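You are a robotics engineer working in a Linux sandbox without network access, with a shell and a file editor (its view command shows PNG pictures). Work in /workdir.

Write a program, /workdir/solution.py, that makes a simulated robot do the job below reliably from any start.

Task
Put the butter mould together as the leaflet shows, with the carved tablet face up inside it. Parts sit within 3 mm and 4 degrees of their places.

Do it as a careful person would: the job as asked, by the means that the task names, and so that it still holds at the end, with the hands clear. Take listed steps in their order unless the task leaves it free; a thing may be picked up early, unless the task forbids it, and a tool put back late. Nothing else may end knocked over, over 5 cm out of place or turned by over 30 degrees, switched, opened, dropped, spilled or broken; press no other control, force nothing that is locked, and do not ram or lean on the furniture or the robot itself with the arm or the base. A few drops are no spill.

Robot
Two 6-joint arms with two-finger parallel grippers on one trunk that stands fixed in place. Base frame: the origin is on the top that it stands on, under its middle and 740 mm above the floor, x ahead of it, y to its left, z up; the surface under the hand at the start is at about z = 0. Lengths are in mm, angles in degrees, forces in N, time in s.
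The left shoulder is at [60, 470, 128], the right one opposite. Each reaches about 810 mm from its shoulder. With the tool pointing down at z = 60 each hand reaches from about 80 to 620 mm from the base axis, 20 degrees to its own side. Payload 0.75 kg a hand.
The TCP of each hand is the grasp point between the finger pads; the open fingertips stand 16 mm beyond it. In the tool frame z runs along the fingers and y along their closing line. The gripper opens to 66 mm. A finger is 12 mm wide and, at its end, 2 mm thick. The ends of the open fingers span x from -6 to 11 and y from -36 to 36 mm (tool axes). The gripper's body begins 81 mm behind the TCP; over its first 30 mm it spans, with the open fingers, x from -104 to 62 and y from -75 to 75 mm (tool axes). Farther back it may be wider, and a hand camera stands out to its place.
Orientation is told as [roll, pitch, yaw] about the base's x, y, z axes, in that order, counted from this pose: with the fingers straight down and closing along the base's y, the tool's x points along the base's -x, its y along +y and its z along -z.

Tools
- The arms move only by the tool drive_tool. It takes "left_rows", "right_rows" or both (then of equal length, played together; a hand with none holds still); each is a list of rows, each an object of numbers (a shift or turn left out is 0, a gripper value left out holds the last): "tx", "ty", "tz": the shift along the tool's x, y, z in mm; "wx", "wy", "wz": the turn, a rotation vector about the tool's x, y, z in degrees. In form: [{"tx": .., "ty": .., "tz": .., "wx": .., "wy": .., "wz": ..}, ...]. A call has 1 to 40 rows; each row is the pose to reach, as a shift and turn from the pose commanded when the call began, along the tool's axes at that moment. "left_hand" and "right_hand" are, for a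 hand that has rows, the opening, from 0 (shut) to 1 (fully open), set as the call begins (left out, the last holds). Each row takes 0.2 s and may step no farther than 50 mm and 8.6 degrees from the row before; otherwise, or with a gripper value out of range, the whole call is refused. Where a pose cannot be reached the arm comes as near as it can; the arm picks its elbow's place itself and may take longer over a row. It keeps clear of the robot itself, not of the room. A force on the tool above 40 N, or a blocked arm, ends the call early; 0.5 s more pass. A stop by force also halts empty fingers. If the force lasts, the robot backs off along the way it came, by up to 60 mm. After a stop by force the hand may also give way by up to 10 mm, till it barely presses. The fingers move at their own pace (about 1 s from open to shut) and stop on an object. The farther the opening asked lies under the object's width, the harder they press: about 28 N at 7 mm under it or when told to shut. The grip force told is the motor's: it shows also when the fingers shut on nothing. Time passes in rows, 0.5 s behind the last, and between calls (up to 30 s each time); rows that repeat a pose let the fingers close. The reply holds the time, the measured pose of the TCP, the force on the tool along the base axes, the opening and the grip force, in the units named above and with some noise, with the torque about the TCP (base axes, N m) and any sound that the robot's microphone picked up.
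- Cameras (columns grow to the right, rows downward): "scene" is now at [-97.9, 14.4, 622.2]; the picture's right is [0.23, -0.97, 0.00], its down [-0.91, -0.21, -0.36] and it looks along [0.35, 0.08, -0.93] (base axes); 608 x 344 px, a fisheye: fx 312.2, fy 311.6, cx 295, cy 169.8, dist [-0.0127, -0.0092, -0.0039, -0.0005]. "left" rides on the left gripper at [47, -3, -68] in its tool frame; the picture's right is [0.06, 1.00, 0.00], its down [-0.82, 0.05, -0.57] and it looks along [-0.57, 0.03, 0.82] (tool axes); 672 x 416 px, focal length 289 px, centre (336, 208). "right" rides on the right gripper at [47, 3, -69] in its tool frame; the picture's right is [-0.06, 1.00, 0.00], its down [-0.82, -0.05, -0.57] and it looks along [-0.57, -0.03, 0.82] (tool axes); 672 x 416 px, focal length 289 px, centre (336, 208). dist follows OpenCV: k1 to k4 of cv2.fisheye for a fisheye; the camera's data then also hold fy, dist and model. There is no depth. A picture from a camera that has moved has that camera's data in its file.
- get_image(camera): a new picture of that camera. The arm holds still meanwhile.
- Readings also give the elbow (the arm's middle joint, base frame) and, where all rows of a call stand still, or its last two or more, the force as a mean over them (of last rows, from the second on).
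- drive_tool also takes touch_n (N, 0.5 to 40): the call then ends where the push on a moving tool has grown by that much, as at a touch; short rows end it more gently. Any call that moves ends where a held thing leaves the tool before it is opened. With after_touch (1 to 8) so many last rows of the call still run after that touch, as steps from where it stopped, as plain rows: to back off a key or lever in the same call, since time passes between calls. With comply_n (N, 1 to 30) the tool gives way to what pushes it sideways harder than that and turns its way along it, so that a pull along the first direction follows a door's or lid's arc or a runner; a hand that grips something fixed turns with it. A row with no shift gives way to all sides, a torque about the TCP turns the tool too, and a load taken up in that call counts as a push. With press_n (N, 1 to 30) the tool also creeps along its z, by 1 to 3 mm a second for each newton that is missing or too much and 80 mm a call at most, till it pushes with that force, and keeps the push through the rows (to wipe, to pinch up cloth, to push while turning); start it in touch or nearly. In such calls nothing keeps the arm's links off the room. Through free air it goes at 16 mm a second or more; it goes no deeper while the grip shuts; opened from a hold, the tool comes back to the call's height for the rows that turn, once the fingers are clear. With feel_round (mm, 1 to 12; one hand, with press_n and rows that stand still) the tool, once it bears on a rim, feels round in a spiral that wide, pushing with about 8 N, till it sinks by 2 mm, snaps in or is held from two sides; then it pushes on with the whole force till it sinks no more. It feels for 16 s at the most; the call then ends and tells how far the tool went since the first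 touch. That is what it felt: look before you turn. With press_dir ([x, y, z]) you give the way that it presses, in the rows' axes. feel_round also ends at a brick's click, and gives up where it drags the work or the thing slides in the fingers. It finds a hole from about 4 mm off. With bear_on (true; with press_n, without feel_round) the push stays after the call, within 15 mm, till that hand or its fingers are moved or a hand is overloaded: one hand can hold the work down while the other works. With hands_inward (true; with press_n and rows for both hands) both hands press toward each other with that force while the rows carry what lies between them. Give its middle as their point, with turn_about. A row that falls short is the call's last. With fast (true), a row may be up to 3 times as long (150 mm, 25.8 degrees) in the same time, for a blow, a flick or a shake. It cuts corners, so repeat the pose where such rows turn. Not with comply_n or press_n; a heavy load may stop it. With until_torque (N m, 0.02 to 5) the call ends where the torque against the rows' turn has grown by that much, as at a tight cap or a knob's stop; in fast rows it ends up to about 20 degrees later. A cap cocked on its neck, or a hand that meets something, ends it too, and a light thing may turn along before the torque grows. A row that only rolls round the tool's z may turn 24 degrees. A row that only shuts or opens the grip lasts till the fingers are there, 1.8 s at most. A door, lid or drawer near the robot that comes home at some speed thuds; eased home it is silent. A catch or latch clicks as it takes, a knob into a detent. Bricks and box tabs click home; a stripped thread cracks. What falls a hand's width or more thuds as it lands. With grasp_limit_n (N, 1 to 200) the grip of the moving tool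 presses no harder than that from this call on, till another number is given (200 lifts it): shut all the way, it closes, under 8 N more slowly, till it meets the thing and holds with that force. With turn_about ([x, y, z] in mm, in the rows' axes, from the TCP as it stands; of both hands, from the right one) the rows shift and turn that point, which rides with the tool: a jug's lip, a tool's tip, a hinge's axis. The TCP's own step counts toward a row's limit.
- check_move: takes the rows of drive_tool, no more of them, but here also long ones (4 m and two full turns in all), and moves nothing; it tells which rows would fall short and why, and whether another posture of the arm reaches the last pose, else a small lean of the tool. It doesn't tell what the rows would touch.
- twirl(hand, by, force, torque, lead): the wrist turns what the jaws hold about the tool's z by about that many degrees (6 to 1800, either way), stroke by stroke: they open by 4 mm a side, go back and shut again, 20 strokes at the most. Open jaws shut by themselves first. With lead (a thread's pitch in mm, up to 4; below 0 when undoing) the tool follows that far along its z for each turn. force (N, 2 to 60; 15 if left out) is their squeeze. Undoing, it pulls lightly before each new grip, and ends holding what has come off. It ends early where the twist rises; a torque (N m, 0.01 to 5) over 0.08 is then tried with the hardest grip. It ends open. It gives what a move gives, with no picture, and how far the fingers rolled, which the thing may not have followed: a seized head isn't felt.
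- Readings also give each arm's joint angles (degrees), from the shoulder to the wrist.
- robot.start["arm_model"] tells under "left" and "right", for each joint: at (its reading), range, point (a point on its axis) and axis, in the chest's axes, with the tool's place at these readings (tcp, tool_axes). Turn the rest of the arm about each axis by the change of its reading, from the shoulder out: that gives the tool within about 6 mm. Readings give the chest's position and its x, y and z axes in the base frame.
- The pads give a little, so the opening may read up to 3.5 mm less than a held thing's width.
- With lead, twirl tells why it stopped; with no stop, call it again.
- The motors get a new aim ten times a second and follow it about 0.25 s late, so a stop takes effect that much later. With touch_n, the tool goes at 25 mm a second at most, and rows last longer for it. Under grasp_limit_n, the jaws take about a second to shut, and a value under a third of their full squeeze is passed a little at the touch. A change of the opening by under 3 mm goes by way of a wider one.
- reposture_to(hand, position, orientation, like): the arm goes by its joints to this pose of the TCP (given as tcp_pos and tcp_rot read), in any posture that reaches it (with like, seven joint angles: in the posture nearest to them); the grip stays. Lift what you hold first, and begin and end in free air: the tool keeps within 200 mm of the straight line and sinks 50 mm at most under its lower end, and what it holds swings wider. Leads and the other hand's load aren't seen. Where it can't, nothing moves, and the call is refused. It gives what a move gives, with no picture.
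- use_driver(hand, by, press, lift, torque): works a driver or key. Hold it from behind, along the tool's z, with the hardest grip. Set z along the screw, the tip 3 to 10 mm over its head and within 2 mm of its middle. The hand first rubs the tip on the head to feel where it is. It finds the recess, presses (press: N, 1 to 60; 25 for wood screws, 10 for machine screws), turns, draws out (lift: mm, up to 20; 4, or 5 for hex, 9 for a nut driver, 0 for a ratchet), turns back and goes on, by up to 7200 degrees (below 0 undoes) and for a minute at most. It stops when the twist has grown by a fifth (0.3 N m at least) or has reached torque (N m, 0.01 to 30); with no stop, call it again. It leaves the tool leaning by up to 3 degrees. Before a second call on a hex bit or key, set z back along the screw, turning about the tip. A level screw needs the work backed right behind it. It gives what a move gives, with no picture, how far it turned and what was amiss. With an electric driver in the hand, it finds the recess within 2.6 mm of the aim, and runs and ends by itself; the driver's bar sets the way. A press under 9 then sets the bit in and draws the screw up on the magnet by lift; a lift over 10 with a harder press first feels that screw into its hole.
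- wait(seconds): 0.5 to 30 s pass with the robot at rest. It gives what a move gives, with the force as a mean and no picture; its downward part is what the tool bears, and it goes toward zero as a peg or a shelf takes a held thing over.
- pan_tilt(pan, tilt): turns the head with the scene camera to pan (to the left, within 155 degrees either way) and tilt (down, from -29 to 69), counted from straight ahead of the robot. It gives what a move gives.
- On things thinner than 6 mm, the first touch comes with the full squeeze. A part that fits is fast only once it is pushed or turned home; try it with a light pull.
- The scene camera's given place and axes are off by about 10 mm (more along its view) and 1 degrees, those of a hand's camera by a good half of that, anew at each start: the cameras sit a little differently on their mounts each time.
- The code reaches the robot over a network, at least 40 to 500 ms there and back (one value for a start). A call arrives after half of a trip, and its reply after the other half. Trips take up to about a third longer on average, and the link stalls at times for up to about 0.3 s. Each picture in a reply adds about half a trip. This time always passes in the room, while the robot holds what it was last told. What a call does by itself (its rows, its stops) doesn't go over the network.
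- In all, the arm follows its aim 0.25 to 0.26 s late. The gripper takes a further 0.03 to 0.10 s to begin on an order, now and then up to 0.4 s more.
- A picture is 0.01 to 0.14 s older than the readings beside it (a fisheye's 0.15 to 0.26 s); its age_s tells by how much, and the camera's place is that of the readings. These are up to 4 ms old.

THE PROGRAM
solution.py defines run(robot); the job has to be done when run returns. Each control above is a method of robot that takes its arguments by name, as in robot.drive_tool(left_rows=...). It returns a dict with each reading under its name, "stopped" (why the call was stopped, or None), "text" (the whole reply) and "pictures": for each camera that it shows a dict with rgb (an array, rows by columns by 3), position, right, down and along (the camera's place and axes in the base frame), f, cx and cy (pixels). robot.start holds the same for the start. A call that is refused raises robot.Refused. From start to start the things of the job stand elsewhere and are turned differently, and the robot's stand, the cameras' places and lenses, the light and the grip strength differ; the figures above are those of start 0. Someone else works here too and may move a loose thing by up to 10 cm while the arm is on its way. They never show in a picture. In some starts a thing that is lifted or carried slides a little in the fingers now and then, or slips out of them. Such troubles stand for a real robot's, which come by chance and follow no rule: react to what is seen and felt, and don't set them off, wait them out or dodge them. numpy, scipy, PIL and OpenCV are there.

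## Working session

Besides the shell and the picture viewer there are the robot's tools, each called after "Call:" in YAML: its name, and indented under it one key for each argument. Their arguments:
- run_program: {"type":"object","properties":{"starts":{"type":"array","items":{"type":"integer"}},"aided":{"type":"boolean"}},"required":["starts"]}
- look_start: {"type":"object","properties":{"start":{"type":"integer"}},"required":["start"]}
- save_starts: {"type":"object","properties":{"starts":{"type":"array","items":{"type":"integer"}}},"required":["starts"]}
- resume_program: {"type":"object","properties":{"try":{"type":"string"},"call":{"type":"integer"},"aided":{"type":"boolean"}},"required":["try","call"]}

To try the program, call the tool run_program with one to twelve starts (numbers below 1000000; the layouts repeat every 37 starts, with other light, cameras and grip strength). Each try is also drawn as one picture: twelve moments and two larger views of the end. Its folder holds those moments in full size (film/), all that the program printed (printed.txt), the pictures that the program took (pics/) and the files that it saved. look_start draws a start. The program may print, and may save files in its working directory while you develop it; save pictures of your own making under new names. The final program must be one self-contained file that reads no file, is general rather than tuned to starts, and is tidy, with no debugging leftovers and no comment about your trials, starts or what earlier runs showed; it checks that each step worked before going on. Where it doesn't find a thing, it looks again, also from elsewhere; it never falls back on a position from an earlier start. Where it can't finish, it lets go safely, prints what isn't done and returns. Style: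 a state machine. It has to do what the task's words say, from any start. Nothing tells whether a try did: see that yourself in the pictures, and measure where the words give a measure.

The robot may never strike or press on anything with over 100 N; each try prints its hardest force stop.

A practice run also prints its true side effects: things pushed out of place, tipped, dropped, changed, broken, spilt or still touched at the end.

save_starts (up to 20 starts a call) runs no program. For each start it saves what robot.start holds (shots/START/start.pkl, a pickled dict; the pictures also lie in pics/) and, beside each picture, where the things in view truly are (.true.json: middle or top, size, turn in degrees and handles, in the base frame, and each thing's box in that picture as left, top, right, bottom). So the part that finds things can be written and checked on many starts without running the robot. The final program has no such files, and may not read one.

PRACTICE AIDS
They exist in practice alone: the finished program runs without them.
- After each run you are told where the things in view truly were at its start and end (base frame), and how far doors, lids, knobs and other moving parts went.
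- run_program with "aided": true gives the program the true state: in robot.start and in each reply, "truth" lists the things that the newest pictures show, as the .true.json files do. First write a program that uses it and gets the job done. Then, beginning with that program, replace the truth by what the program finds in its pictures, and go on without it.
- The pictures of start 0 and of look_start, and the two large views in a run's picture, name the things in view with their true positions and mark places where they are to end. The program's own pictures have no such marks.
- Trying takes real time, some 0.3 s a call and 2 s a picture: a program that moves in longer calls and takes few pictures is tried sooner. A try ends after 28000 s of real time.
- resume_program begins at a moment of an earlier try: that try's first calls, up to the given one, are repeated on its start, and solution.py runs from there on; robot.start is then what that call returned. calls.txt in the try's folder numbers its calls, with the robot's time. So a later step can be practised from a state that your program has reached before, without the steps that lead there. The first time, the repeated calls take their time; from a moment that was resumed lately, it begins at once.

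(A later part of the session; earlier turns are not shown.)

View /workdir/pics/a.png

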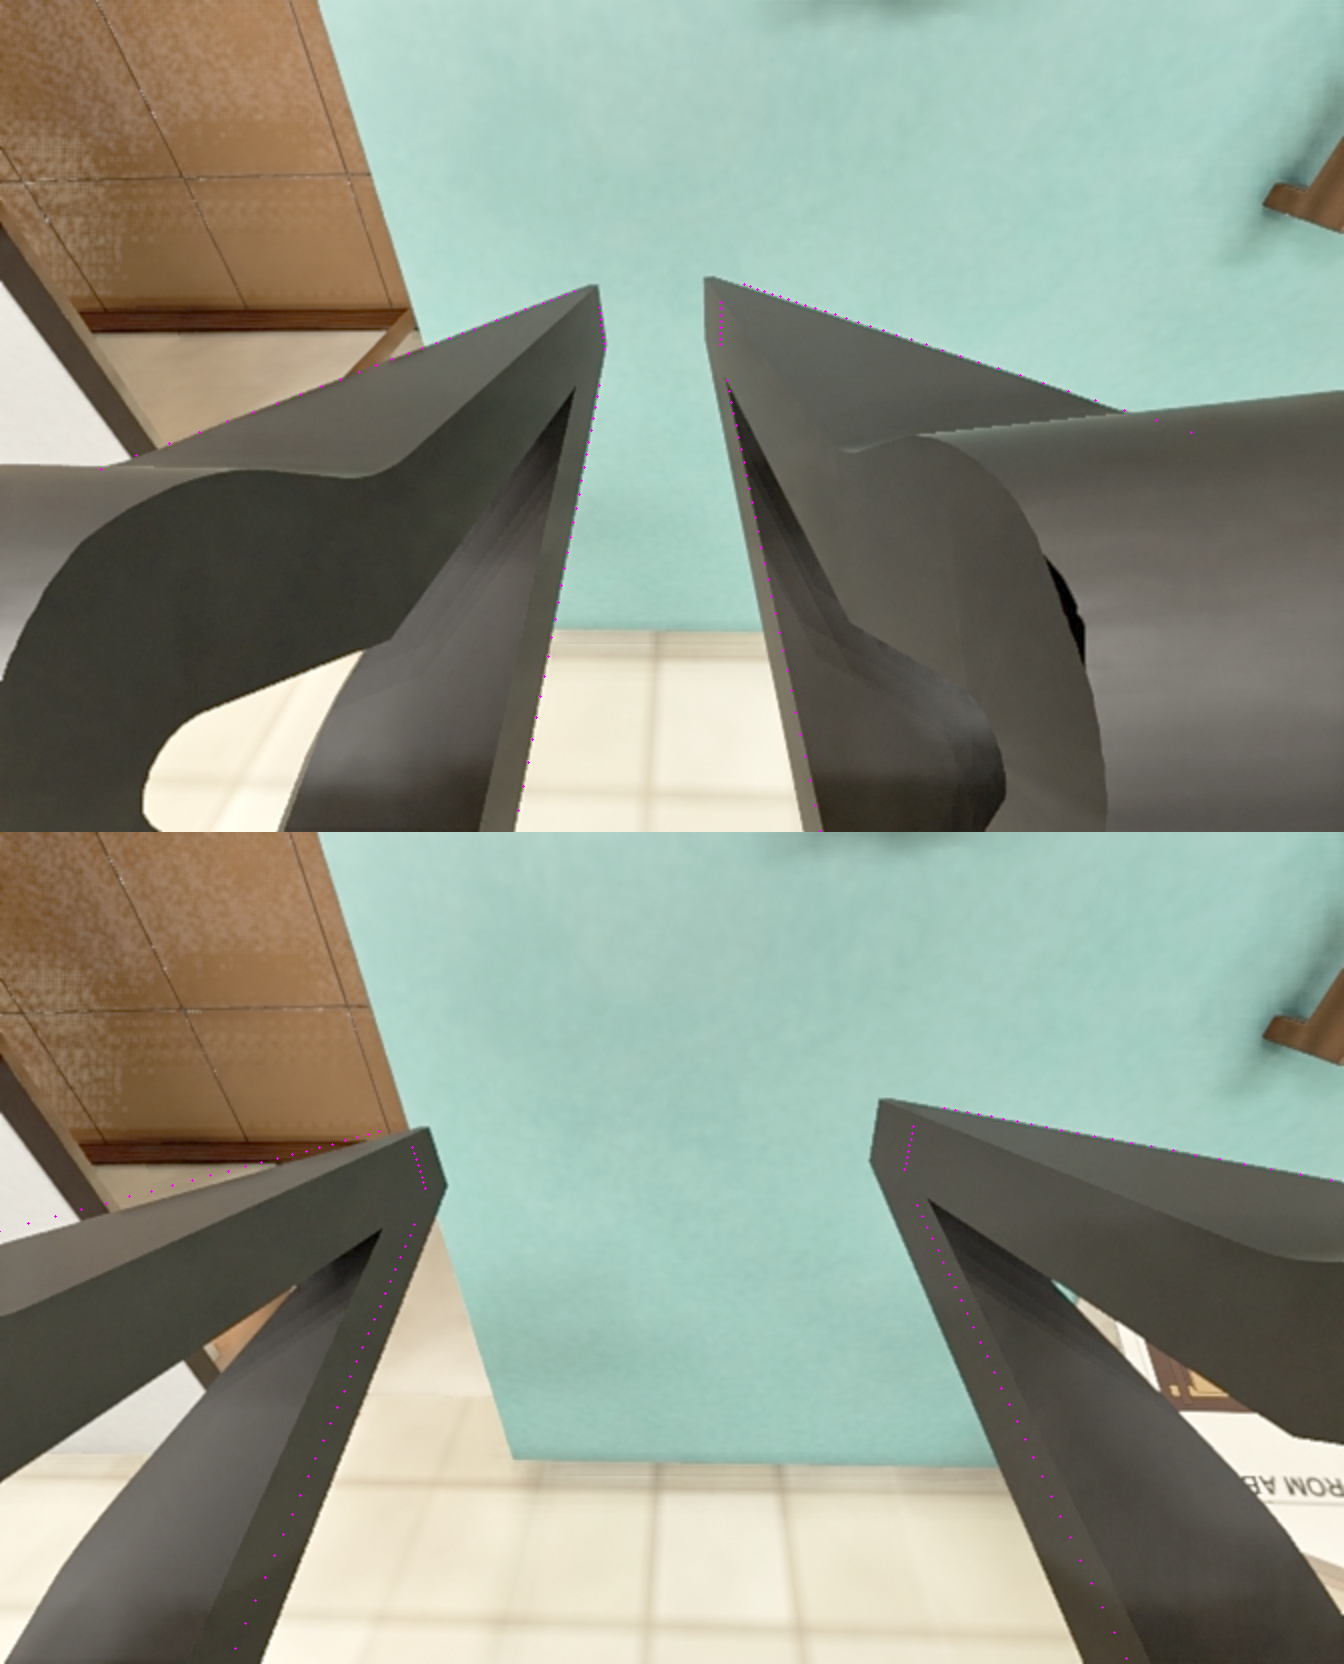

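```bash
cd /workdir; ls; ls dev dev/src runs; wc -l dev/src/*; cat dev/build.sh; cat dev/src/1_geometry.py
```

```text
__pycache__
dev
pics
runs
shots
solution.py
start0
dev:
__pycache__
ba.py
ba005left.pkl
ba005right.pkl
build.sh
clean.py
ctltest.py
dbg.py
env.py
fing.pkl
fing.py
geo.py
hook.py
kin.py
lg.sh
lib0.py
mont.py
ov.py
reach.py
res005.pkl
src
t.py
t2.py
t_survey.py
x1.py

dev/src:
1_geometry.py
2_belief.py
3_survey.py
4_arm.py
5_plan.py
6_job.py

runs:
002_start1
004_start1
005_start1
006_start2
006_start9
007_start1
007_start2
007_start20
007_start9
008_start0
009_start1
010_start1
011_start1
012_start1
013_start0
013_start2
013_start3
013_start4
013_start5
013_start6
014_start6
  212 dev/src/1_geometry.py
  370 dev/src/2_belief.py
  183 dev/src/3_survey.py
  297 dev/src/4_arm.py
  140 dev/src/5_plan.py
  319 dev/src/6_job.py
 1521 total
#!/bin/bash
cd /workdir; cat dev/src/[1-9]_*.py > dev/clean.py
if [ "$1" = clean ]; then cp dev/clean.py solution.py; else cat dev/clean.py dev/hook.py $1 > solution.py; fi
python3 -m py_compile solution.py && wc -l solution.py
"""Put the butter mould together as its leaflet shows.

The head camera finds the parts. The hand cameras then fit edge models of the parts, and one
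Kalman filter keeps the poses of all things together with the errors of arms and cameras.
A state machine takes the parts in the leaflet's order and checks each step in a picture.
Lengths are in mm, angles in degrees, poses are 4 x 4 matrices.
"""
import itertools
from collections import namedtuple
from enum import Enum, auto

import cv2
import numpy as np

inv = np.linalg.inv
norm = np.linalg.norm


# ---------------------------------------------------------------- poses

def motion(x=0., y=0., z=0., rx=0., ry=0., rz=0.):
    """The pose with this shift and this rotation vector."""
    pose = np.eye(4)
    pose[:3, :3] = cv2.Rodrigues(np.radians([float(rx), ry, rz]))[0]
    pose[:3, 3] = x, y, z
    return pose


def six(pose):
    """Shift and rotation vector of a pose."""
    return np.r_[pose[:3, 3], np.degrees(cv2.Rodrigues(pose[:3, :3].copy())[0].ravel())]


def apply(pose, points):
    return np.asarray(points, float) @ pose[:3, :3].T + pose[:3, 3]


def adjoint(pose):
    """Maps a small motion in the frame of a pose to the same motion in its parent's frame."""
    turn, place = pose[:3, :3], pose[:3, 3]
    out = np.zeros((6, 6))
    out[:3, :3] = out[3:, 3:] = turn
    out[:3, 3:] = np.radians(np.cross(place, turn.T).T)
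    return out


def wrap(angle):
    return (angle + 180) % 360 - 180


def heading(vector):
    return np.degrees(np.arctan2(vector[1], vector[0]))


def raised(pose, height):
    return motion(z=height) @ pose


def ramp(value, low, high):
    return np.clip((value - low) / (high - low), 0, 1)


DOWN = np.diag([-1., 1., -1., 1.])
HALF_TURN = np.diag([-1., -1., 1., 1.])


# ---------------------------------------------------------------- shapes

def block(length, width, bottom, top, x=0., y=0.):
    return [[x - length / 2, y - width / 2, bottom], [x + length / 2, y + width / 2, top]]


class Shape:
    """Blocks with cuts, as solid boxes and as points along the outward edges.

    Covers are boxes that hide and obstruct things but show no straight edge themselves.
    """

    def __init__(self, blocks, cuts=(), covers=(), dark=False):
        self.dark = dark
        self.blocks = np.array(blocks, float)
        self.hulls = np.array(list(blocks) + list(covers), float)
        self.bounds = np.array([self.hulls[:, 0].min(0), self.hulls[:, 1].max(0)])
        boxes = np.array(list(blocks) + list(cuts), float)
        grid = [np.unique(boxes[:, :, axis]) for axis in range(3)]
        cells = np.stack(np.meshgrid(*[(g[1:] + g[:-1]) / 2 for g in grid], indexing='ij'), -1)
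        inside = ((cells[..., None, :] > boxes[:, 0]) & (cells[..., None, :] < boxes[:, 1])).all(-1)
        filled = inside[..., :len(blocks)].any(-1) & ~inside[..., len(blocks):].any(-1)
        self.boxes = np.array(self._merge(filled, grid) + list(covers), float)
        self.points, self.directions = self._edges(filled, grid)
        self.rank = np.arange(len(self.points)) * 0.618034 % 1

    @staticmethod
    def _merge(filled, grid):
        left, boxes = filled.copy(), []
        for first in np.argwhere(filled):
            if not left[tuple(first)]:
                continue
            last = first + 1
            for axis, step in enumerate(np.eye(3, dtype=int)):
                while last[axis] < filled.shape[axis] and filled[tuple(map(slice, first, last + step))].all():
                    last = last + step
            left[tuple(map(slice, first, last))] = False
            boxes.append([[g[i] for g, i in zip(grid, corner)] for corner in (first, last)])
        return boxes

    @staticmethod
    def _edges(filled, grid):
        points, directions = [], []
        for a, b, c in ((0, 1, 2), (1, 0, 2), (2, 0, 1)):
            cell = np.moveaxis(np.pad(filled, 1), (a, b, c), (0, 1, 2))[1:-1].astype(int)
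            around = cell[:, :-1, :-1] + cell[:, 1:, :-1] + cell[:, :-1, 1:] + cell[:, 1:, 1:]
            for j, k, i in np.argwhere(np.moveaxis(around, 0, 2) == 1):
                low, high = grid[a][i:i + 2]
                count = max(1, round(high - low))
                row = np.zeros((count, 3))
                row[:, a] = low + (np.arange(count) + .5) * (high - low) / count
                row[:, b], row[:, c] = grid[b][j], grid[c][k]
                points.append(row)
                directions.append(np.tile(np.eye(3)[a], (count, 1)))
        return np.concatenate(points), np.concatenate(directions)

    def first_hit(self, origin, targets):
        """For rays from the origin: the first hit as a share of the way to each target."""
        way = targets - origin
        scale = 1 / np.where(abs(way) < 1e-9, 1e-9, way)

        def entry(boxes, rays):
            a, b = (boxes[:, 0] + .05 - origin) * rays[:, None], (boxes[:, 1] - .05 - origin) * rays[:, None]
            near, far = np.minimum(a, b).max(-1), np.maximum(a, b).min(-1)
            return np.where((near < far) & (far > 0), near, np.inf).min(1)

        hits = entry(self.bounds[None], scale)
        close = np.isfinite(hits)
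        hits[close] = entry(self.boxes, scale[close])
        return hits


BOTH = (-1, 1)
SLOT_Y, SLOT_FLOOR, BASE_TOP = 33, 19, 27
GROOVE_X, NOTCH_X, NOTCH_DEPTH, SIDE_HEIGHT = 54, 74, 12, 64
LEG_HEIGHT, FOOT_HEIGHT, PLUG_HEIGHT = 18.3, 6.3, 18
SHAPES = {
    'base': Shape([block(216, 124, 0, BASE_TOP)],
                  [block(185, 15, SLOT_FLOOR, BASE_TOP, y=s * SLOT_Y) for s in BOTH]
                  + [block(71, 31, BASE_TOP - FOOT_HEIGHT, BASE_TOP)], dark=True),
    'tablet': Shape([block(96, 50, FOOT_HEIGHT, 18)], covers=[block(70, 30, 0, FOOT_HEIGHT)]),
    'side': Shape([block(184, 14, 0, SIDE_HEIGHT)],
                  [block(15, 14, SIDE_HEIGHT - NOTCH_DEPTH, SIDE_HEIGHT, x=s * NOTCH_X) for s in BOTH]
                  + [block(11, 5, 0, SIDE_HEIGHT, x=s * GROOVE_X, y=4.5) for s in BOTH]),
    'end': Shape([block(61, 10, 0, 56)]),
    'clamp': Shape([block(105, 14, 0, 45.5)], [block(83, 14, 0, LEG_HEIGHT)], dark=True),
    'rammer': Shape([block(112, 68, PLUG_HEIGHT, 25), block(96, 50, 0, PLUG_HEIGHT)], covers=[block(28, 28, 25, 64)]),
    'side holder': Shape([block(210, 100, 0, 16)], [block(187, 17, 6, 16, y=s * 28) for s in BOTH]),
    'end holder': Shape([block(190, 46, 0, 16)], [block(63, 13, 6, 16, x=s * 48) for s in BOTH]),
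}
RACKS = {'side holder': ('side', [motion(y=s * 28, z=6) for s in BOTH]),
         'end holder': ('end', [motion(x=s * 48, z=6) for s in BOTH])}


def placed_boxes(pose, boxes):
    """Centres, axes and half sizes of boxes that ride on a pose."""
    boxes = np.asarray(boxes, float)
    return apply(pose, boxes.mean(1)), np.tile(pose[:3, :3], (len(boxes), 1, 1)), (boxes[:, 1] - boxes[:, 0]) / 2


def join_boxes(sets):
    return tuple(np.concatenate(column) for column in zip(*sets))


def gaps(poses, boxes, obstacles):
    """For each pose, a lower bound on the distance between the boxes on it and the obstacles."""
    poses, boxes = np.asarray(poses), np.asarray(boxes, float)
    centres, axes, halves = obstacles
    turn, half = poses[:, :3, :3], (boxes[:, 1] - boxes[:, 0]) / 2
    between = (boxes.mean(1) @ turn.transpose(0, 2, 1) + poses[:, None, :3, 3])[:, :, None] - centres
    spread = abs(np.einsum('pia,oib->poab', turn, axes))
    own = abs(np.einsum('pnoi,pia->pnoa', between, turn)) - half[:, None] \
        - np.einsum('poab,ob->poa', spread, halves)[:, None]
    other = abs(np.einsum('pnoi,oib->pnob', between, axes)) - halves - np.einsum('poab,na->pnob', spread, half)
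    return np.maximum(own.max(-1), other.max(-1)).min((1, 2))


# ---------------------------------------------------------------- kinematics

UPPER_ARM, FOREARM, HAND = np.array([59.55, 0, 300]), 300., 199.75
LINKS = ((np.zeros(3), 2), (np.zeros(3), 1), (UPPER_ARM, 1), (np.array([0, 0, FOREARM]), 2),
         (np.zeros(3), 1), (np.zeros(3), 2))
JOINT_RANGE = np.array([[-150, -85, 28, -95, -95, -168], [150, 88, 155, 95, 122, 168]])


def forward(joints):
    """The tool's pose from the shoulder, and its motion for a degree of each joint."""
    pose, twists = np.eye(4), np.zeros((6, 6))
    for i, (offset, axis) in enumerate(LINKS):
        pose = pose @ motion(*offset, *np.eye(3)[axis] * joints[i])
        (x, y, z), (a, b, c) = pose[:3, 3] * np.pi / 180, pose[:3, axis]
        twists[:, i] = y * c - z * b, z * a - x * c, x * b - y * a, a, b, c
    return pose @ motion(z=HAND), twists


def inverse(pose):
    """The joint angles, elbow up, for a tool pose from the shoulder; stretched if out of reach."""
    wrist = pose[:3, 3] - HAND * pose[:3, 2]
    upper = norm(UPPER_ARM)
    bend = np.arccos(np.clip((wrist @ wrist - upper ** 2 - FOREARM ** 2) / (2 * upper * FOREARM), -1, 1))
    lean = np.arctan2(norm(wrist[:2]), wrist[2]) - np.arctan2(FOREARM * np.sin(bend), upper + FOREARM * np.cos(bend))
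    crank = np.arctan2(UPPER_ARM[0], UPPER_ARM[2])
    rest = (motion(rz=heading(wrist)) @ motion(ry=np.degrees(lean + bend)))[:3, :3].T @ pose[:3, :3]
    return np.degrees([np.arctan2(wrist[1], wrist[0]), lean - crank, bend + crank,
                       np.arctan2(rest[1, 2], rest[0, 2]), np.arccos(np.clip(rest[2, 2], -1, 1)),
                       np.arctan2(rest[2, 1], -rest[2, 0])])
```

```bash
cd /workdir; cat dev/src/2_belief.py
```

```text
# ---------------------------------------------------------------- what is believed

ON_TABLE = (60, 60, .2, .1, .1, 10)


class Belief:
    """The joint covariance of all small errors; the nodes hold the estimates themselves."""

    def __init__(self):
        self.cov = np.zeros((0, 0))
        self.nodes = []

    def add(self, node, sigma):
        size = len(self.cov)
        self.cov = np.pad(self.cov, (0, len(sigma)))
        self.nodes.append(node)
        index = slice(size, size + len(sigma))
        self.cov[index, index] = np.diag(np.square(sigma))
        return index

    def nudge(self, change):
        for node in self.nodes:
            node.nudge(change[node.index])

    def snapshot(self):
        return [node.value for node in self.nodes], self.cov.copy()

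    def restore(self, snapshot):
        self.cov = snapshot[1].copy()
        for node, value in zip(self.nodes, snapshot[0]):
            node.value = value


class Offsets:
    """Unknown numbers, such as the errors of an arm's joint readings."""

    def __init__(self, belief, sigma):
        self.value = np.zeros(len(sigma))
        self.index = belief.add(self, sigma)

    def nudge(self, change):
        self.value = self.value + change


class Frame:
    """An uncertain pose that rides on its parent frame, or on the table if it has none."""

    def __init__(self, belief, parent, value, sigma):
        self.belief, self.parent, self.value = belief, parent, value
        self.index = belief.add(self, sigma)

    def pose(self):
        return self.value if self.parent is None else self.parent.pose() @ self.value

    def twists(self):
        """How the frame moves with each error of the belief."""
        out = np.zeros((6, len(self.belief.cov))) if self.parent is None else self.parent.twists()
        out[:, self.index] += adjoint(self.pose())
        return out

    def nudge(self, change):
        self.value = self.value @ motion(*change)

    def loosen(self, sigma, pivot=np.eye(4)):
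        """Add doubt, given along and about the axes of a pivot in the frame."""
        spread = adjoint(pivot) * sigma
        self.belief.cov[self.index, self.index] += spread @ spread.T

    def fade(self, keep, sigma):
        """Forget all but a share of what is known about a passing error."""
        self.belief.cov[self.index] *= keep
        self.belief.cov[:, self.index] *= keep
        self.value = motion(*six(self.value) * keep)
        self.loosen(np.multiply(sigma, np.sqrt(1 - keep ** 2)))

    def attach(self, parent, value, sigma, pivot=np.eye(4)):
        self.belief.cov[self.index] = self.belief.cov[:, self.index] = 0
        self.parent, self.value = parent, value
        self.loosen(sigma, pivot)

    def rides_on(self, other):
        return self is other or isinstance(self.parent, Frame) and self.parent.rides_on(other)


class Body(Frame):
    """A thing on the table."""

    def __init__(self, belief, kind, parent, value, sigma):
        super().__init__(belief, parent, value, sigma)
        self.kind, self.shape = kind, SHAPES[kind]
        self.grooves = 0.

    def jog(self):
        """Allow for a shift that nobody has told of: in the fingers, on the table or in a seat."""
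        if self.parent is None:
            self.loosen((8, 8, 0, 0, 0, 4))
        elif isinstance(self.parent, Body):
            self.loosen((2, 2, 4, 4, 3, 2))
            self.parent.jog()
        else:
            self.loosen((5, .3, 5, 1.5, 7, 1.5), inv(self.value) @ motion(z=6))


class Linkage:
    """An arm from shoulder to tool, at its joint readings plus their unknown errors."""

    def __init__(self, belief, shoulder):
        self.root = Frame(belief, None, shoulder, (4, 4, 4, .4, .4, .4))
        self.errors = Offsets(belief, (2, 2.5, 2.5, 3, 3, 3))
        self.joints = np.zeros(6)

    def pose(self):
        return self.root.pose() @ forward(self.joints + self.errors.value)[0]

    def twists(self):
        out = self.root.twists()
        out[:, self.errors.index] += adjoint(self.root.pose()) @ forward(self.joints + self.errors.value)[1]
        return out


class Camera(Frame):
    """A pinhole or fisheye camera with an uncertain mount and focal length."""

    def __init__(self, belief, parent, value, sigma, picture):
        super().__init__(belief, parent, value, sigma)
        self.zoom = Offsets(belief, (1.,))
        self.focal = np.array([picture['f'], picture.get('fy', picture['f'])])
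        self.centre = np.array([picture['cx'], picture['cy']])
        self.fisheye = picture['dist'] if picture.get('model') == 'fisheye' else None

    def pixels(self, points):
        """Pixels of points in the camera's own frame."""
        if self.fisheye is None:
            plane = points[..., :2] / np.maximum(points[..., 2:], 1)
        else:
            radius = norm(points[..., :2], axis=-1, keepdims=True) + 1e-9
            angle = np.arctan2(radius, points[..., 2:])
            plane = points[..., :2] / radius * angle * np.polyval(np.r_[self.fisheye[::-1], 1], angle ** 2)
        return plane * self.focal * (1 + self.zoom.value / 100) + self.centre

    def project(self, points):
        return self.pixels(apply(inv(self.pose()), points))

    def tie(self, frame, sigma):
        """Note that the frame was found in this camera's picture, and so shares its errors."""
        points = apply(frame.pose(), [(x, y, 0) for x in (-40, 40) for y in (-40, 40)] * 2)
        slopes = edge_samples(self, None, points, np.repeat(np.eye(3)[:2], 4, 0), INNER).slope
        rows = slopes[:, :6] @ (frame.twists() - self.twists())
        rows[:, self.zoom.index] += slopes[:, 6:]
        spread = self.belief.cov @ rows.T
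        self.belief.cov = self.belief.cov - spread @ inv(rows @ spread + sigma ** 2 * np.eye(8)) @ spread.T


def camera_pose(picture):
    pose = np.eye(4)
    u, _, v = np.linalg.svd(np.c_[picture['right'], picture['down'], picture['along']])
    pose[:3, :3], pose[:3, 3] = u @ v, picture['position']
    return pose


# ---------------------------------------------------------------- fitting edges in a picture

INNER, OUTLINE, FINGER = range(3)
Samples = namedtuple('Samples', 'owner pixel normal slope kind')
Sight = namedtuple('Sight', 'count share')


def sample(image, pixels):
    return cv2.remap(image, (pixels - .5).astype(np.float32), None, cv2.INTER_LINEAR,
                     borderMode=cv2.BORDER_REPLICATE)


class Picture:
    """Gradients and colour cues of a camera picture; the mask marks what the fingers hide."""

    def __init__(self, rgb, mask=None):
        self.rgb = cv2.GaussianBlur(rgb.astype(np.float32), (0, 0), .7)
        self.mask = np.zeros(rgb.shape[:2], bool) if mask is None else mask
        self.dx, self.dy = cv2.Sobel(self.rgb, -1, 1, 0, scale=1 / 8), cv2.Sobel(self.rgb, -1, 0, 1, scale=1 / 8)
        red, green, _ = cv2.split(self.rgb)
        self.light = self.rgb.mean(2)
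        self.warmth = (red - green) / (red + green + 10)

    def shows(self, pixels):
        height, width = self.mask.shape
        u, v = np.moveaxis(pixels, -1, 0)
        inside = (u > 2) & (u < width - 2) & (v > 2) & (v < height - 2)
        return inside & ~self.mask[np.clip(v, 0, height - 1).astype(int), np.clip(u, 0, width - 1).astype(int)]

    def edges(self, samples, reach, keep=8):
        """Offsets and strengths of the likeliest edges along each sample's normal."""
        step = .5 if reach < 10 else 1.
        side = int(2 / step)
        along = np.arange(-np.ceil(reach / step) - side, np.ceil(reach / step) + side + 1) * step
        normal = samples.normal[:, None].astype(np.float32)
        tangent = normal[..., ::-1] * np.float32([-1, 1])
        line = samples.pixel[:, None] + along[:, None] * normal
        dx, dy = (sum(sample(d, line + o * tangent) for o in (-1.3, 0, 1.3)) / 3 for d in (self.dx, self.dy))
        across = norm(dx * normal[..., :1] + dy * normal[..., 1:], axis=-1)
        astray = norm(dx * tangent[..., :1] + dy * tangent[..., 1:], axis=-1)[:, side:-side]
        light, warmth = sample(self.light, line), sample(self.warmth, line)
        before, here, after = (across[:, side + o:across.shape[1] - side + o] for o in (-1, 0, 1))
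        strength = ramp((here - .7 * astray) / np.sqrt(light[:, side:-side] + 6), .2, 1.6)
        inner, outer = np.s_[:, :-2 * side], np.s_[:, 2 * side:]
        cue = np.choose(samples.kind[:, None], [
            ramp(np.minimum(warmth[inner], warmth[outer]), -.1, .02),
            ramp(warmth[inner] - warmth[outer], -.02, .15),
            ramp(light[inner], 75, 45) * (light[outer] > light[inner])])
        strength *= (.08 + .92 * cue) * ((here > before) & (here >= after)) * self.shows(line[:, side:-side])
        offset = along[side:-side] + step / 2 * np.clip((before - after) / np.minimum(before - 2 * here + after, -1e-6), -1, 1)
        best = np.argsort(-strength, axis=1)[:, :keep]
        return np.take_along_axis(offset, best, 1), np.take_along_axis(strength, best, 1)


def first_hits(bodies, origin, targets):
    hits = np.full(len(targets), np.inf)
    for body in bodies:
        back = inv(body.pose())
        hits = np.minimum(hits, body.shape.first_hit(apply(back, origin), apply(back, targets)))
    return hits


def edge_samples(camera, owner, points, directions, kind):
    """Pixels and normals of edge points, and how far a motion of their owner shifts them."""
    pixel = camera.project(points)
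    shifts = np.stack([(camera.project(points + .01 * axis) - pixel) / .01 for axis in np.eye(3)], -1)
    tangent = np.einsum('nij,nj->ni', shifts, directions)
    normal = tangent[:, ::-1] * [1, -1] / (norm(tangent, axis=1, keepdims=True) + 1e-9)
    pull = np.einsum('ni,nij->nj', normal, shifts)
    zoom = ((pixel - camera.centre) * normal).sum(1) / 100
    slope = np.c_[pull, np.radians(np.cross(points, pull)), zoom]
    return Samples(owner, pixel, normal, slope, np.full(len(points), kind))


def body_samples(camera, picture, bodies, wanted, spacing):
    """The edge points of the wanted bodies that the picture should show."""
    eye, found = camera.pose(), []
    for owner, body in enumerate(wanted):
        pose, shape = body.pose(), body.shape
        local = apply(inv(eye) @ pose, shape.points)
        pixel = camera.pixels(local)
        pace = norm(camera.pixels(apply(inv(eye) @ pose, shape.points + shape.directions)) - pixel, axis=1)
        keep = (local[:, 2] > 20) & picture.shows(pixel) & (shape.rank * spacing < pace)
        keep &= pace > .25 * camera.focal[0] / norm(local, axis=1)
        found.append((np.full(keep.sum(), owner), apply(pose, shape.points[keep]), shape.directions[keep] @ pose[:3, :3].T))
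    owner, points, directions = map(np.concatenate, zip(*found))
    seen = first_hits(bodies, eye[:3, 3], points) > 1 - .5 / norm(points - eye[:3, 3], axis=1)
    points = points[seen]
    samples = edge_samples(camera, owner[seen], points, directions[seen], INNER)
    aside = 2.5 * samples.slope[:, :3] / (samples.slope[:, :3] ** 2).sum(1, keepdims=True)
    ahead, behind = (np.isinf(first_hits(bodies, eye[:3, 3], points + s * aside)) for s in (1, -1))
    sign = np.where(behind & ~ahead, -1, 1)[:, None]
    return samples._replace(normal=samples.normal * sign, slope=samples.slope * sign, kind=np.where(ahead | behind, OUTLINE, INNER))


def agreement(misses, strength, width):
    return strength * np.exp(-.5 * (misses / width) ** 2)


def likely_starts(gain, start, offset, strength, doubt, blur, random):
    """Guesses at the whitened errors, spread over the directions that move the edges most."""
    few = random.permutation(len(gain))[:350]
    gain, offset = gain[few], offset[few] - (gain[few] @ start)[:, None]
    span = int(abs(offset).max()) + 8
    table = np.log(.15 + agreement(offset[:, None] - np.arange(-span, span + 1)[:, None], strength[few, None], blur).max(-1))
    axes = np.linalg.svd(gain, full_matrices=False)[2][:7]
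    seeds = np.zeros((1, len(start)))
    for spread, keep in ((1.25, 40), (.3, 20), (.15, 10)):
        guesses = np.repeat(seeds, 2400 // len(seeds), 0)
        guesses = guesses + random.normal(0, spread * doubt, (len(guesses), len(axes))) @ axes
        cells = np.clip(np.rint(guesses @ gain.T) + span, 0, 2 * span).astype(int)
        score = table[np.arange(len(few)), cells].sum(1) - ((guesses + start) ** 2).sum(1)
        order, seeds = np.argsort(-score)[:400], []
        while len(order) and len(seeds) < keep:
            seeds.append(guesses[order[0]])
            order = order[np.std((guesses[order] - seeds[-1]) @ gain[:60].T, axis=1) > blur * .6]
        seeds = np.array(seeds)
    return np.r_[start[None], start + seeds]


def best_alignment(gain, guesses, offset, strength, widths):
    """Refine the guesses side by side; gives the best one with each sample's weight and vote."""
    for width in widths:
        votes = agreement(offset - (guesses @ gain.T)[..., None], strength, width)
        weights = votes / (votes.sum(-1, keepdims=True) + .3) * .4 / width ** 2
        information = (gain.T * weights.sum(-1)[:, None]) @ gain + np.eye(gain.shape[1])
        guesses = np.linalg.solve(information, ((weights * offset).sum(-1) @ gain)[..., None])[..., 0]
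    votes = agreement(offset - (guesses @ gain.T)[..., None], strength, widths[-1]).max(-1)
    best = np.argmax(.3 * np.log(.15 + votes).sum(1) - .5 * (guesses ** 2).sum(1))
    return guesses[best], weights[best].sum(-1), votes[best]


def fit(camera, picture, frames, collect):
    """Move the estimates until the frames' edges, as collected, lie on the picture's; tells how well they do."""
    belief, random = camera.belief, np.random.default_rng(0)
    change, solution = np.zeros(len(belief.cov)), np.zeros(6 * len(frames) + 1)
    model_error = np.diag(np.square([.12, .12, .12, .08, .08, .08] * len(frames) + [.01]))
    for turn in range(7):
        samples = collect()
        if len(samples.owner) < 12:
            return {frame: Sight(0, 0.) for frame in frames}
        links, slopes = np.zeros((len(solution), len(change))), np.zeros((len(samples.owner), len(solution)))
        links[-1, camera.zoom.index], slopes[:, -1] = 1, samples.slope[:, 6]
        for i, frame in enumerate(frames):
            own, pose = samples.owner == i, frame.pose()
            links[6 * i:6 * i + 6] = adjoint(inv(pose)) @ (frame.twists() - camera.twists())
            slopes[own, 6 * i:6 * i + 6] = samples.slope[own, :6] @ adjoint(pose)
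        root = np.linalg.cholesky(links @ belief.cov @ links.T + model_error)
        gain, doubt = slopes @ root, .3 ** turn
        wide = np.percentile(norm(gain, axis=1), 80) * doubt
        offset, strength = picture.edges(samples, np.clip(3.2 * wide + 1, 3, 90))
        offset = offset + (slopes @ links @ change)[:, None]
        guesses, blur = solution[None], max(1.3, wide / 5)
        if wide > 1.5:
            guesses = likely_starts(gain, solution, offset, strength, doubt, blur, random)
        solution, weights, votes = best_alignment(gain, guesses, offset, strength, np.geomspace(blur * 1.3, .7, 8))
        carry = belief.cov @ links.T @ inv(root).T
        step = carry @ solution - change
        belief.nudge(step)
        change += step
        if wide < 1.5 and np.percentile(abs(slopes @ links @ step), 90) < .5:
            break
    learnt = np.eye(len(solution)) - inv((gain.T * weights) @ gain + np.eye(len(solution)))
    counts = np.bincount(samples.owner, minlength=len(frames))
    found = np.bincount(samples.owner, votes > .12, minlength=len(frames))
    belief.cov = belief.cov - carry @ learnt @ carry.T
    return dict(zip(frames, map(Sight, counts, found / np.maximum(counts, 1))))


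def match(camera, picture, bodies, needed=(), spacing=3.5, least=.3):
    """Learn from a picture by fitting those bodies that show in it; tells how well each was seen."""
    belief, sights = camera.belief, dict.fromkeys(bodies, Sight(0, 0.))
    before = belief.snapshot()
    counts = np.bincount(body_samples(camera, picture, bodies, bodies, spacing).owner, minlength=len(bodies))
    wanted = [body for body, count in zip(bodies, counts) if count >= 12 or body in needed]
    while wanted:
        sights.update(fit(camera, picture, wanted, lambda: body_samples(camera, picture, bodies, wanted, spacing)))
        kept = [body for body in wanted if sights[body].share >= least]
        if kept == wanted:
            break
        belief.restore(before)
        wanted = kept
    return sights


def pooled(sights, thing):
    """How well a thing was seen, together with all that it carries."""
    own = [sight for body, sight in sights.items() if body.rides_on(thing)]
    count = sum(sight.count for sight in own)
    return Sight(count, sum(sight.count * sight.share for sight in own) / max(count, 1))


def observe(camera, picture, bodies, needed):
    """Match the bodies, and try for each needed one whether a shift of it explains the picture better."""
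    belief = camera.belief
    before = belief.snapshot()
    sights, after = match(camera, picture, bodies, needed), belief.snapshot()
    for thing in needed:
        first = pooled(sights, thing)
        if first.share < .93:
            belief.restore(before)
            thing.jog()
            jogged, trial = belief.snapshot(), match(camera, picture, bodies, needed)
            second = pooled(trial, thing)
            if second.share > first.share + .06 and second.count > .6 * first.count:
                before, sights, after = jogged, trial, belief.snapshot()
    belief.restore(after)
    return sights
```

```bash
cd /workdir; cat dev/src/4_arm.py
```

```text
# ---------------------------------------------------------------- arms

class Trouble(Exception):
    """A step didn't go as it should."""


class Slipped(Trouble):
    """The hand has lost what it held."""


class Missing(Trouble):
    """A thing isn't where it was believed to be."""


FULL_OPENING = 66.
TIP = np.array([2.8, 0, 16])
FINGER_LINE = np.array([[18., 23.6, -34.6], [7.7, 2.1, 16], [7.7, 0, 16], [-2.1, 0, 16], [-21.9, 5.4, -40]])
HAND_BOXES = [[[-104, -75, -115], [62, 75, -81]], [[-50, -50, -230], [50, 50, -115]], [[25, -25, -100], [75, 25, -58]]]
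FINGER_BOXES = np.array([[[-4, 0, 8], [9, 5, 16]], [[-9, 0, -6], [12, 11, 8]], [[-20, 0, -34], [18, 24, -6]],
                         [[-25, 0, -81], [22, 45, -34]]])
SLACK = (.8, .8, .8, .25, .25, .25)
LONGEST_REACH, SHORTEST_REACH = 590., 135.
FRICTION = np.array([.2, .7, .5, .35, .45, .3])
IDLE_JOINTS = np.array([1, 0, 0, 1, 0, 1])
SHAKE = (1.8, 1.8, -1.6, -1.6, 1.4, 1.4, -1.2, -1.2, 1., 1., -.8, -.8, 0)
CLEARANCE = 22.
SEEN = .55


def hand_boxes(opening):
    finger = FINGER_BOXES + [0, opening / 2, 0]
    return np.r_[HAND_BOXES, finger, np.sort(finger * [1, -1, 1], 1)]


def wrist_of(pose):
    return pose[..., :3, 3] - HAND * pose[..., :3, 2]


def distance(a, b):
    """How far a hand moves between two poses, with a degree counted as a mm and a half."""
    step = six(inv(a) @ b)
    return norm(step[:3]) + 1.5 * norm(step[3:])


class Arm:
    """An arm with its gripper and camera. Poses given to it are true poses of the tool."""

    def __init__(self, robot, belief, scene, side):
        self.robot, self.scene, self.side = robot, scene, side
        self.outward = 1 if side == 'left' else -1
        self.shoulder = motion(60, 470 * self.outward, 128)
        self.linkage = Linkage(belief, self.shoulder)
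        self.tool = Frame(belief, Frame(belief, self.linkage, np.eye(4), (.7, .3, .7, .2, .3, .2)), np.eye(4), SLACK)
        self.read(robot.start)
        picture = robot.start['pictures'][side]
        self.camera = Camera(belief, self.tool, inv(self.reading) @ camera_pose(picture), (3.5, 3, 6.5, .35, .35, .35), picture)
        self.held, self.held_width = None, 0.
        self.bias, self.trend = np.zeros(6), np.zeros(6)
        self.looked_from = self.reading
        self.command = self.reading
        self.aim = self.linkage.joints
        self.read(robot.reposture_to(hand=side, position=list(robot.start[side + '_tcp_pos']),
                                     orientation=list(robot.start[side + '_tcp_rot'])))

    def read(self, reply):
        roll, pitch, yaw = reply[self.side + '_tcp_rot']
        self.reading = motion(*reply[self.side + '_tcp_pos'], rz=yaw) @ motion(ry=pitch) @ motion(rx=roll) @ DOWN
        self.linkage.joints = inverse(inv(self.shoulder) @ self.reading)
        self.opening = reply[self.side + '_gripper_width']
        self.force = np.array(reply[self.side + '_ft_force'])

    def pose(self):
        return self.tool.pose()

    def joints_for(self, pose):
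        """The joint readings at which the tool truly has this pose."""
        beyond = self.tool.parent.value @ self.tool.value
        joints = inverse(inv(self.linkage.root.pose()) @ pose @ inv(beyond)) - self.linkage.errors.value
        return wrap(joints)

    def stretch(self, poses):
        return norm(wrist_of(poses) - self.shoulder[:3, 3], axis=-1)

    def reaches(self, pose):
        joints = self.joints_for(pose)
        return self.stretch(pose) < LONGEST_REACH + 4 and (joints > JOINT_RANGE[0]).all() and (joints < JOINT_RANGE[1]).all()

    def within_reach(self, pose):
        """The pose, shifted toward or away from the shoulder if it is out of reach."""
        wrist = wrist_of(pose) - self.shoulder[:3, 3]
        radius = norm(wrist[:2])
        wanted = np.clip(radius, SHORTEST_REACH, np.sqrt(max(LONGEST_REACH ** 2 - wrist[2] ** 2, SHORTEST_REACH ** 2)))
        return motion(*wrist[:2] * (wanted / radius - 1)) @ pose

    # ---- paths

    def chart(self, pose):
        """Place, lean and turn of a tool pose; the turn counts as the wrist has to make it."""
        axis = np.cross([0, 0, -1.], pose[:3, 2])
        lean = axis / (norm(axis) + 1e-12) * np.degrees(np.arctan2(norm(axis), -pose[2, 2]))
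        turn = heading((inv(motion(0, 0, 0, *lean)) @ pose @ DOWN)[:, 0])
        joints = self.joints_for(pose)
        near = joints[0] - joints[5] - self.linkage.errors.value[5]
        return np.r_[pose[:3, 3], lean[:2], near + wrap(turn - near)]

    def line(self, corners, pace, turn_pace=7.):
        """Poses along straight legs between corners of the chart."""
        poses = []
        for a, b in zip(corners, corners[1:]):
            count = int(np.ceil(max(norm(b[:3] - a[:3]) / pace, (norm(b[3:5] - a[3:5]) + abs(b[5] - a[5])) / turn_pace)))
            for u in np.linspace(a, b, count + 1)[1:]:
                poses.append(self.within_reach(motion(*u[:5]) @ motion(rz=u[5]) @ DOWN))
        return poses

    def clearance(self, poses, obstacles, opening):
        poses = np.asarray(poses)
        gap = gaps(poses, hand_boxes(opening), obstacles)
        if self.held is not None:
            gap = np.minimum(gap, gaps(poses @ self.held.value, self.held.shape.hulls, obstacles))
        return gap

    def route(self, goal, pace, margin):
        """The lowest way to the goal that keeps clear of things: up, across, maybe round, and down."""
        obstacles = self.scene.obstacles(without=self.held)
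        start, end = self.chart(self.pose()), self.chart(goal)
        middle, best = (start + end) / 2, (-np.inf, None)
        detours = [np.r_[middle[:2] + shift, 0, middle[3:5], turn] for shift in ((-70, 0), (0, 90), (0, -90), (70, 0), (-140, 0))
                   for turn in (middle[5], start[5], end[5])]
        options = [(rise, None) for rise in range(0, 200, 20)]
        options += [(rise, via) for via in detours for rise in range(0, 200, 40)]
        for rise, via in sorted(options, key=lambda option: option[0] + 70 * (option[1] is not None)):
            corners = [np.r_[u[:2], max(start[2], end[2]) + rise, u[3:]] for u in (start, via, end) if u is not None]
            poses = self.line([start] + corners + [end], pace) or [goal]
            aside = np.min([[norm(pose[:2, 3] - other[:2, 3]) + 90 * norm(pose[:3, 0] - other[:3, 0]) for pose in poses]
                            for other in (self.pose(), goal)], 0)
            spare = self.clearance(poses, obstacles, self.opening) - np.minimum(margin, aside)
            spare = np.where(aside > 4, spare, 0).min()
            if spare > best[0] and all(self.reaches(pose) for pose in poses[2::2]):
                best = spare, poses
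                if spare >= 0:
                    break
        if best[0] < -margin * .6:
            raise Trouble('there is no clear way for the %s arm' % self.side)
        return best[1]

    # ---- driving

    def play(self, commands, opening=None):
        """Drive through commanded joint angles, in as few calls as the rows' limits allow."""
        poses, last = [], inverse(inv(self.shoulder) @ self.command)
        for joints in commands:
            step = six(inv(forward(last)[0]) @ forward(joints)[0])
            count = int(max(norm(step[:3]) / 45, norm(step[3:]) / 8.2)) + 1
            poses += [self.shoulder @ forward(between)[0] for between in np.linspace(last, joints, count + 1)[1:]]
            last = joints
        while poses:
            rows = list(itertools.takewhile(lambda row: norm(row[3:]) < 165, (six(inv(self.command) @ pose) for pose in poses[:40])))
            order = {self.side + '_rows': [dict(zip(('tx', 'ty', 'tz', 'wx', 'wy', 'wz'), map(float, row))) for row in rows]}
            if opening is not None:
                order[self.side + '_hand'] = float(np.clip(opening / FULL_OPENING, 0, 1))
            reply = self.robot.drive_tool(**order)
            self.read(reply)
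            self.command, poses = poses[len(rows) - 1], poses[len(rows):]
            if reply['stopped']:
                self.command, self.aim = self.reading, self.linkage.joints
            if self.held is not None and opening is None and self.opening < self.held_width - 5:
                raise Slipped('the %s slipped from the fingers' % self.held.kind)
            if reply['stopped']:
                raise Trouble(reply['stopped'])

    def lead(self, joints, trend):
        """What a command must add to joint angles for sag, and for friction along the trend."""
        load = norm(forward(joints)[0][:2, 3]) / 330
        return self.bias + trend * FRICTION * [1, load, 1, 1, 1, 1] - [0, .9 * load, .35, 0, 0, 0]

    def follow(self, poses, shake=False, opening=None):
        """Drive through poses; a fading shake frees the joints that friction would hold off their aim."""
        targets = [self.joints_for(pose) for pose in poses]
        if shake:
            targets += targets[-1:] * (len(SHAKE) - len(targets))
        commands, last = [], self.linkage.joints
        for i, joints in enumerate(targets):
            self.trend = np.where(abs(joints - last) > .04, np.sign(joints - last), self.trend)
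            left = len(targets) - i
            if shake and left <= len(SHAKE):
                self.trend = np.where(IDLE_JOINTS, SHAKE[-left], self.trend)
            commands.append(joints + self.lead(joints, self.trend))
            last = joints
        self.aim = targets[-1]
        self.play(commands + commands[-1:], opening)

    def slide(self, goal, pace, shake=False, opening=None):
        """Go straight to a pose near by."""
        self.follow(self.line([self.chart(self.pose()), self.chart(goal)], pace, pace / 2) or [goal], shake, opening)

    def settle(self, goal, pace=4.):
        """Go straight to a pose in free air, and learn how far the joints lag there."""
        self.slide(goal, pace, shake=True)
        self.bias += .6 * np.clip(self.aim - self.linkage.joints, -1, 1)

    def travel(self, goal, margin=CLEARANCE, opening=None):
        self.follow(self.route(goal, 42. if self.held is None else 28., margin), opening=opening)

    def rise(self, height, pace=6.):
        """Go straight up, and on if the arm sags."""
        goal = raised(self.pose(), height)
        self.slide(goal, pace)
        short = goal[2, 3] - self.pose()[2, 3]
        if short > max(2, height / 4):
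            self.slide(raised(goal, short), pace)

    def set_fingers(self, opening):
        joints = inverse(inv(self.shoulder) @ self.command)
        self.play([joints] * 2, opening)
        for _ in range(4):
            before = self.opening
            self.play([joints], opening)
            if abs(self.opening - before) < .6:
                break

    def rest_pose(self, swing=25):
        """A pose on the arm's own side, out of the head camera's way."""
        return self.shoulder @ motion(rz=self.outward * swing) @ motion(x=260, z=125) @ motion(rz=-self.outward * swing) @ DOWN

    def park(self, swing=25):
        if distance(self.pose(), self.rest_pose(swing)) > 70:
            self.travel(self.rest_pose(swing))

    # ---- seeing

    def finger_lines(self):
        return [apply(self.pose(), (FINGER_LINE + [0, self.opening / 2, 0]) * [1, s, 1]) for s in BOTH]

    def finger_samples(self):
        points, directions = [], []
        for sign, line in zip(BOTH, self.finger_lines()):
            for a, b, count in ((line[0], line[1], 30), (line[2], line[3], 8), (line[3], line[4], 30)):
                points.append(np.linspace(a, b, count + 4)[3:-1])
                directions.append(np.tile(-sign * (b - a) / norm(b - a), (count, 1)))
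        points = np.concatenate(points)
        return edge_samples(self.camera, np.zeros(len(points), int), points, np.concatenate(directions), FINGER)

    def snap(self):
        return self.robot.get_image(camera=self.side)['pictures'][self.side]['rgb']

    def calibrate(self):
        """Learn where the camera sits on the hand from the fingers' outline; tells if they were seen."""
        belief = self.camera.belief
        before = belief.snapshot()
        seen = fit(self.camera, Picture(self.snap()), [self.tool], self.finger_samples)[self.tool].share > SEEN
        if not seen:
            belief.restore(before)
        return seen

    def finger_mask(self, size):
        mask = np.zeros(size, np.uint8)
        for sign, line in zip(BOTH, self.finger_lines()):
            pixels = self.camera.project(line)
            sideways = self.camera.project(line[:1] + sign * 300 * self.pose()[:3, 1])
            downward = pixels[4] + 5 * (pixels[4] - pixels[3])
            outline = np.r_[sideways, pixels, [downward, [sideways[0, 0], downward[1]]]]
            cv2.fillPoly(mask, [np.rint(outline).astype(np.int32)], 1)
        return cv2.dilate(mask, np.ones((9, 9))) > 0

    def look(self, *needed):
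        """Fit all that the hand camera shows; the needed things have to be where they are expected."""
        self.tool.fade(.95 * np.exp(-distance(self.looked_from, self.reading) / 250), SLACK)
        self.looked_from = self.reading
        rgb = self.snap()
        self.picture = Picture(rgb, self.finger_mask(rgb.shape[:2]))
        before = self.camera.belief.snapshot()
        sights = observe(self.camera, self.picture, self.scene.known(), needed)
        for thing in needed:
            sight = pooled(sights, thing)
            if sight.share < SEEN or sight.count < 25:
                self.camera.belief.restore(before)
                raise Missing(thing)
        for side in self.scene.all('side'):
            if side in sights and sights[side].share > SEEN and abs(side.grooves) < 3:
                self.find_grooves(side)
        return sights

    def find_grooves(self, side):
        """Weigh on which face a side has its grooves, by their dark mouths in its top edge."""
        eye = self.camera.pose()[:3, 3]
        for x in (-GROOVE_X, GROOVE_X):
            points = apply(side.pose(), [(x + dx, y, SIDE_HEIGHT + .1) for y in (4.5, -4.5, -.5) for dx in (-3, 0, 3)])
            pixels = self.camera.project(points)
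            if norm(points[0] - eye) < 260 and self.picture.shows(pixels).all() \
                    and (first_hits(self.scene.known(), eye, points) > 1).all():
                ahead, behind, middle = sample(self.picture.light, pixels.reshape(3, 3, 2)).mean(1)
                side.grooves += np.clip(4 * (abs(ahead - middle) - abs(behind - middle)) / middle, -1, 1)
        if side.grooves < 0:
            side.grooves = -side.grooves
            side.attach(side.parent, side.value @ HALF_TURN, (.7, .7, .2, 1, .1, .5))
```

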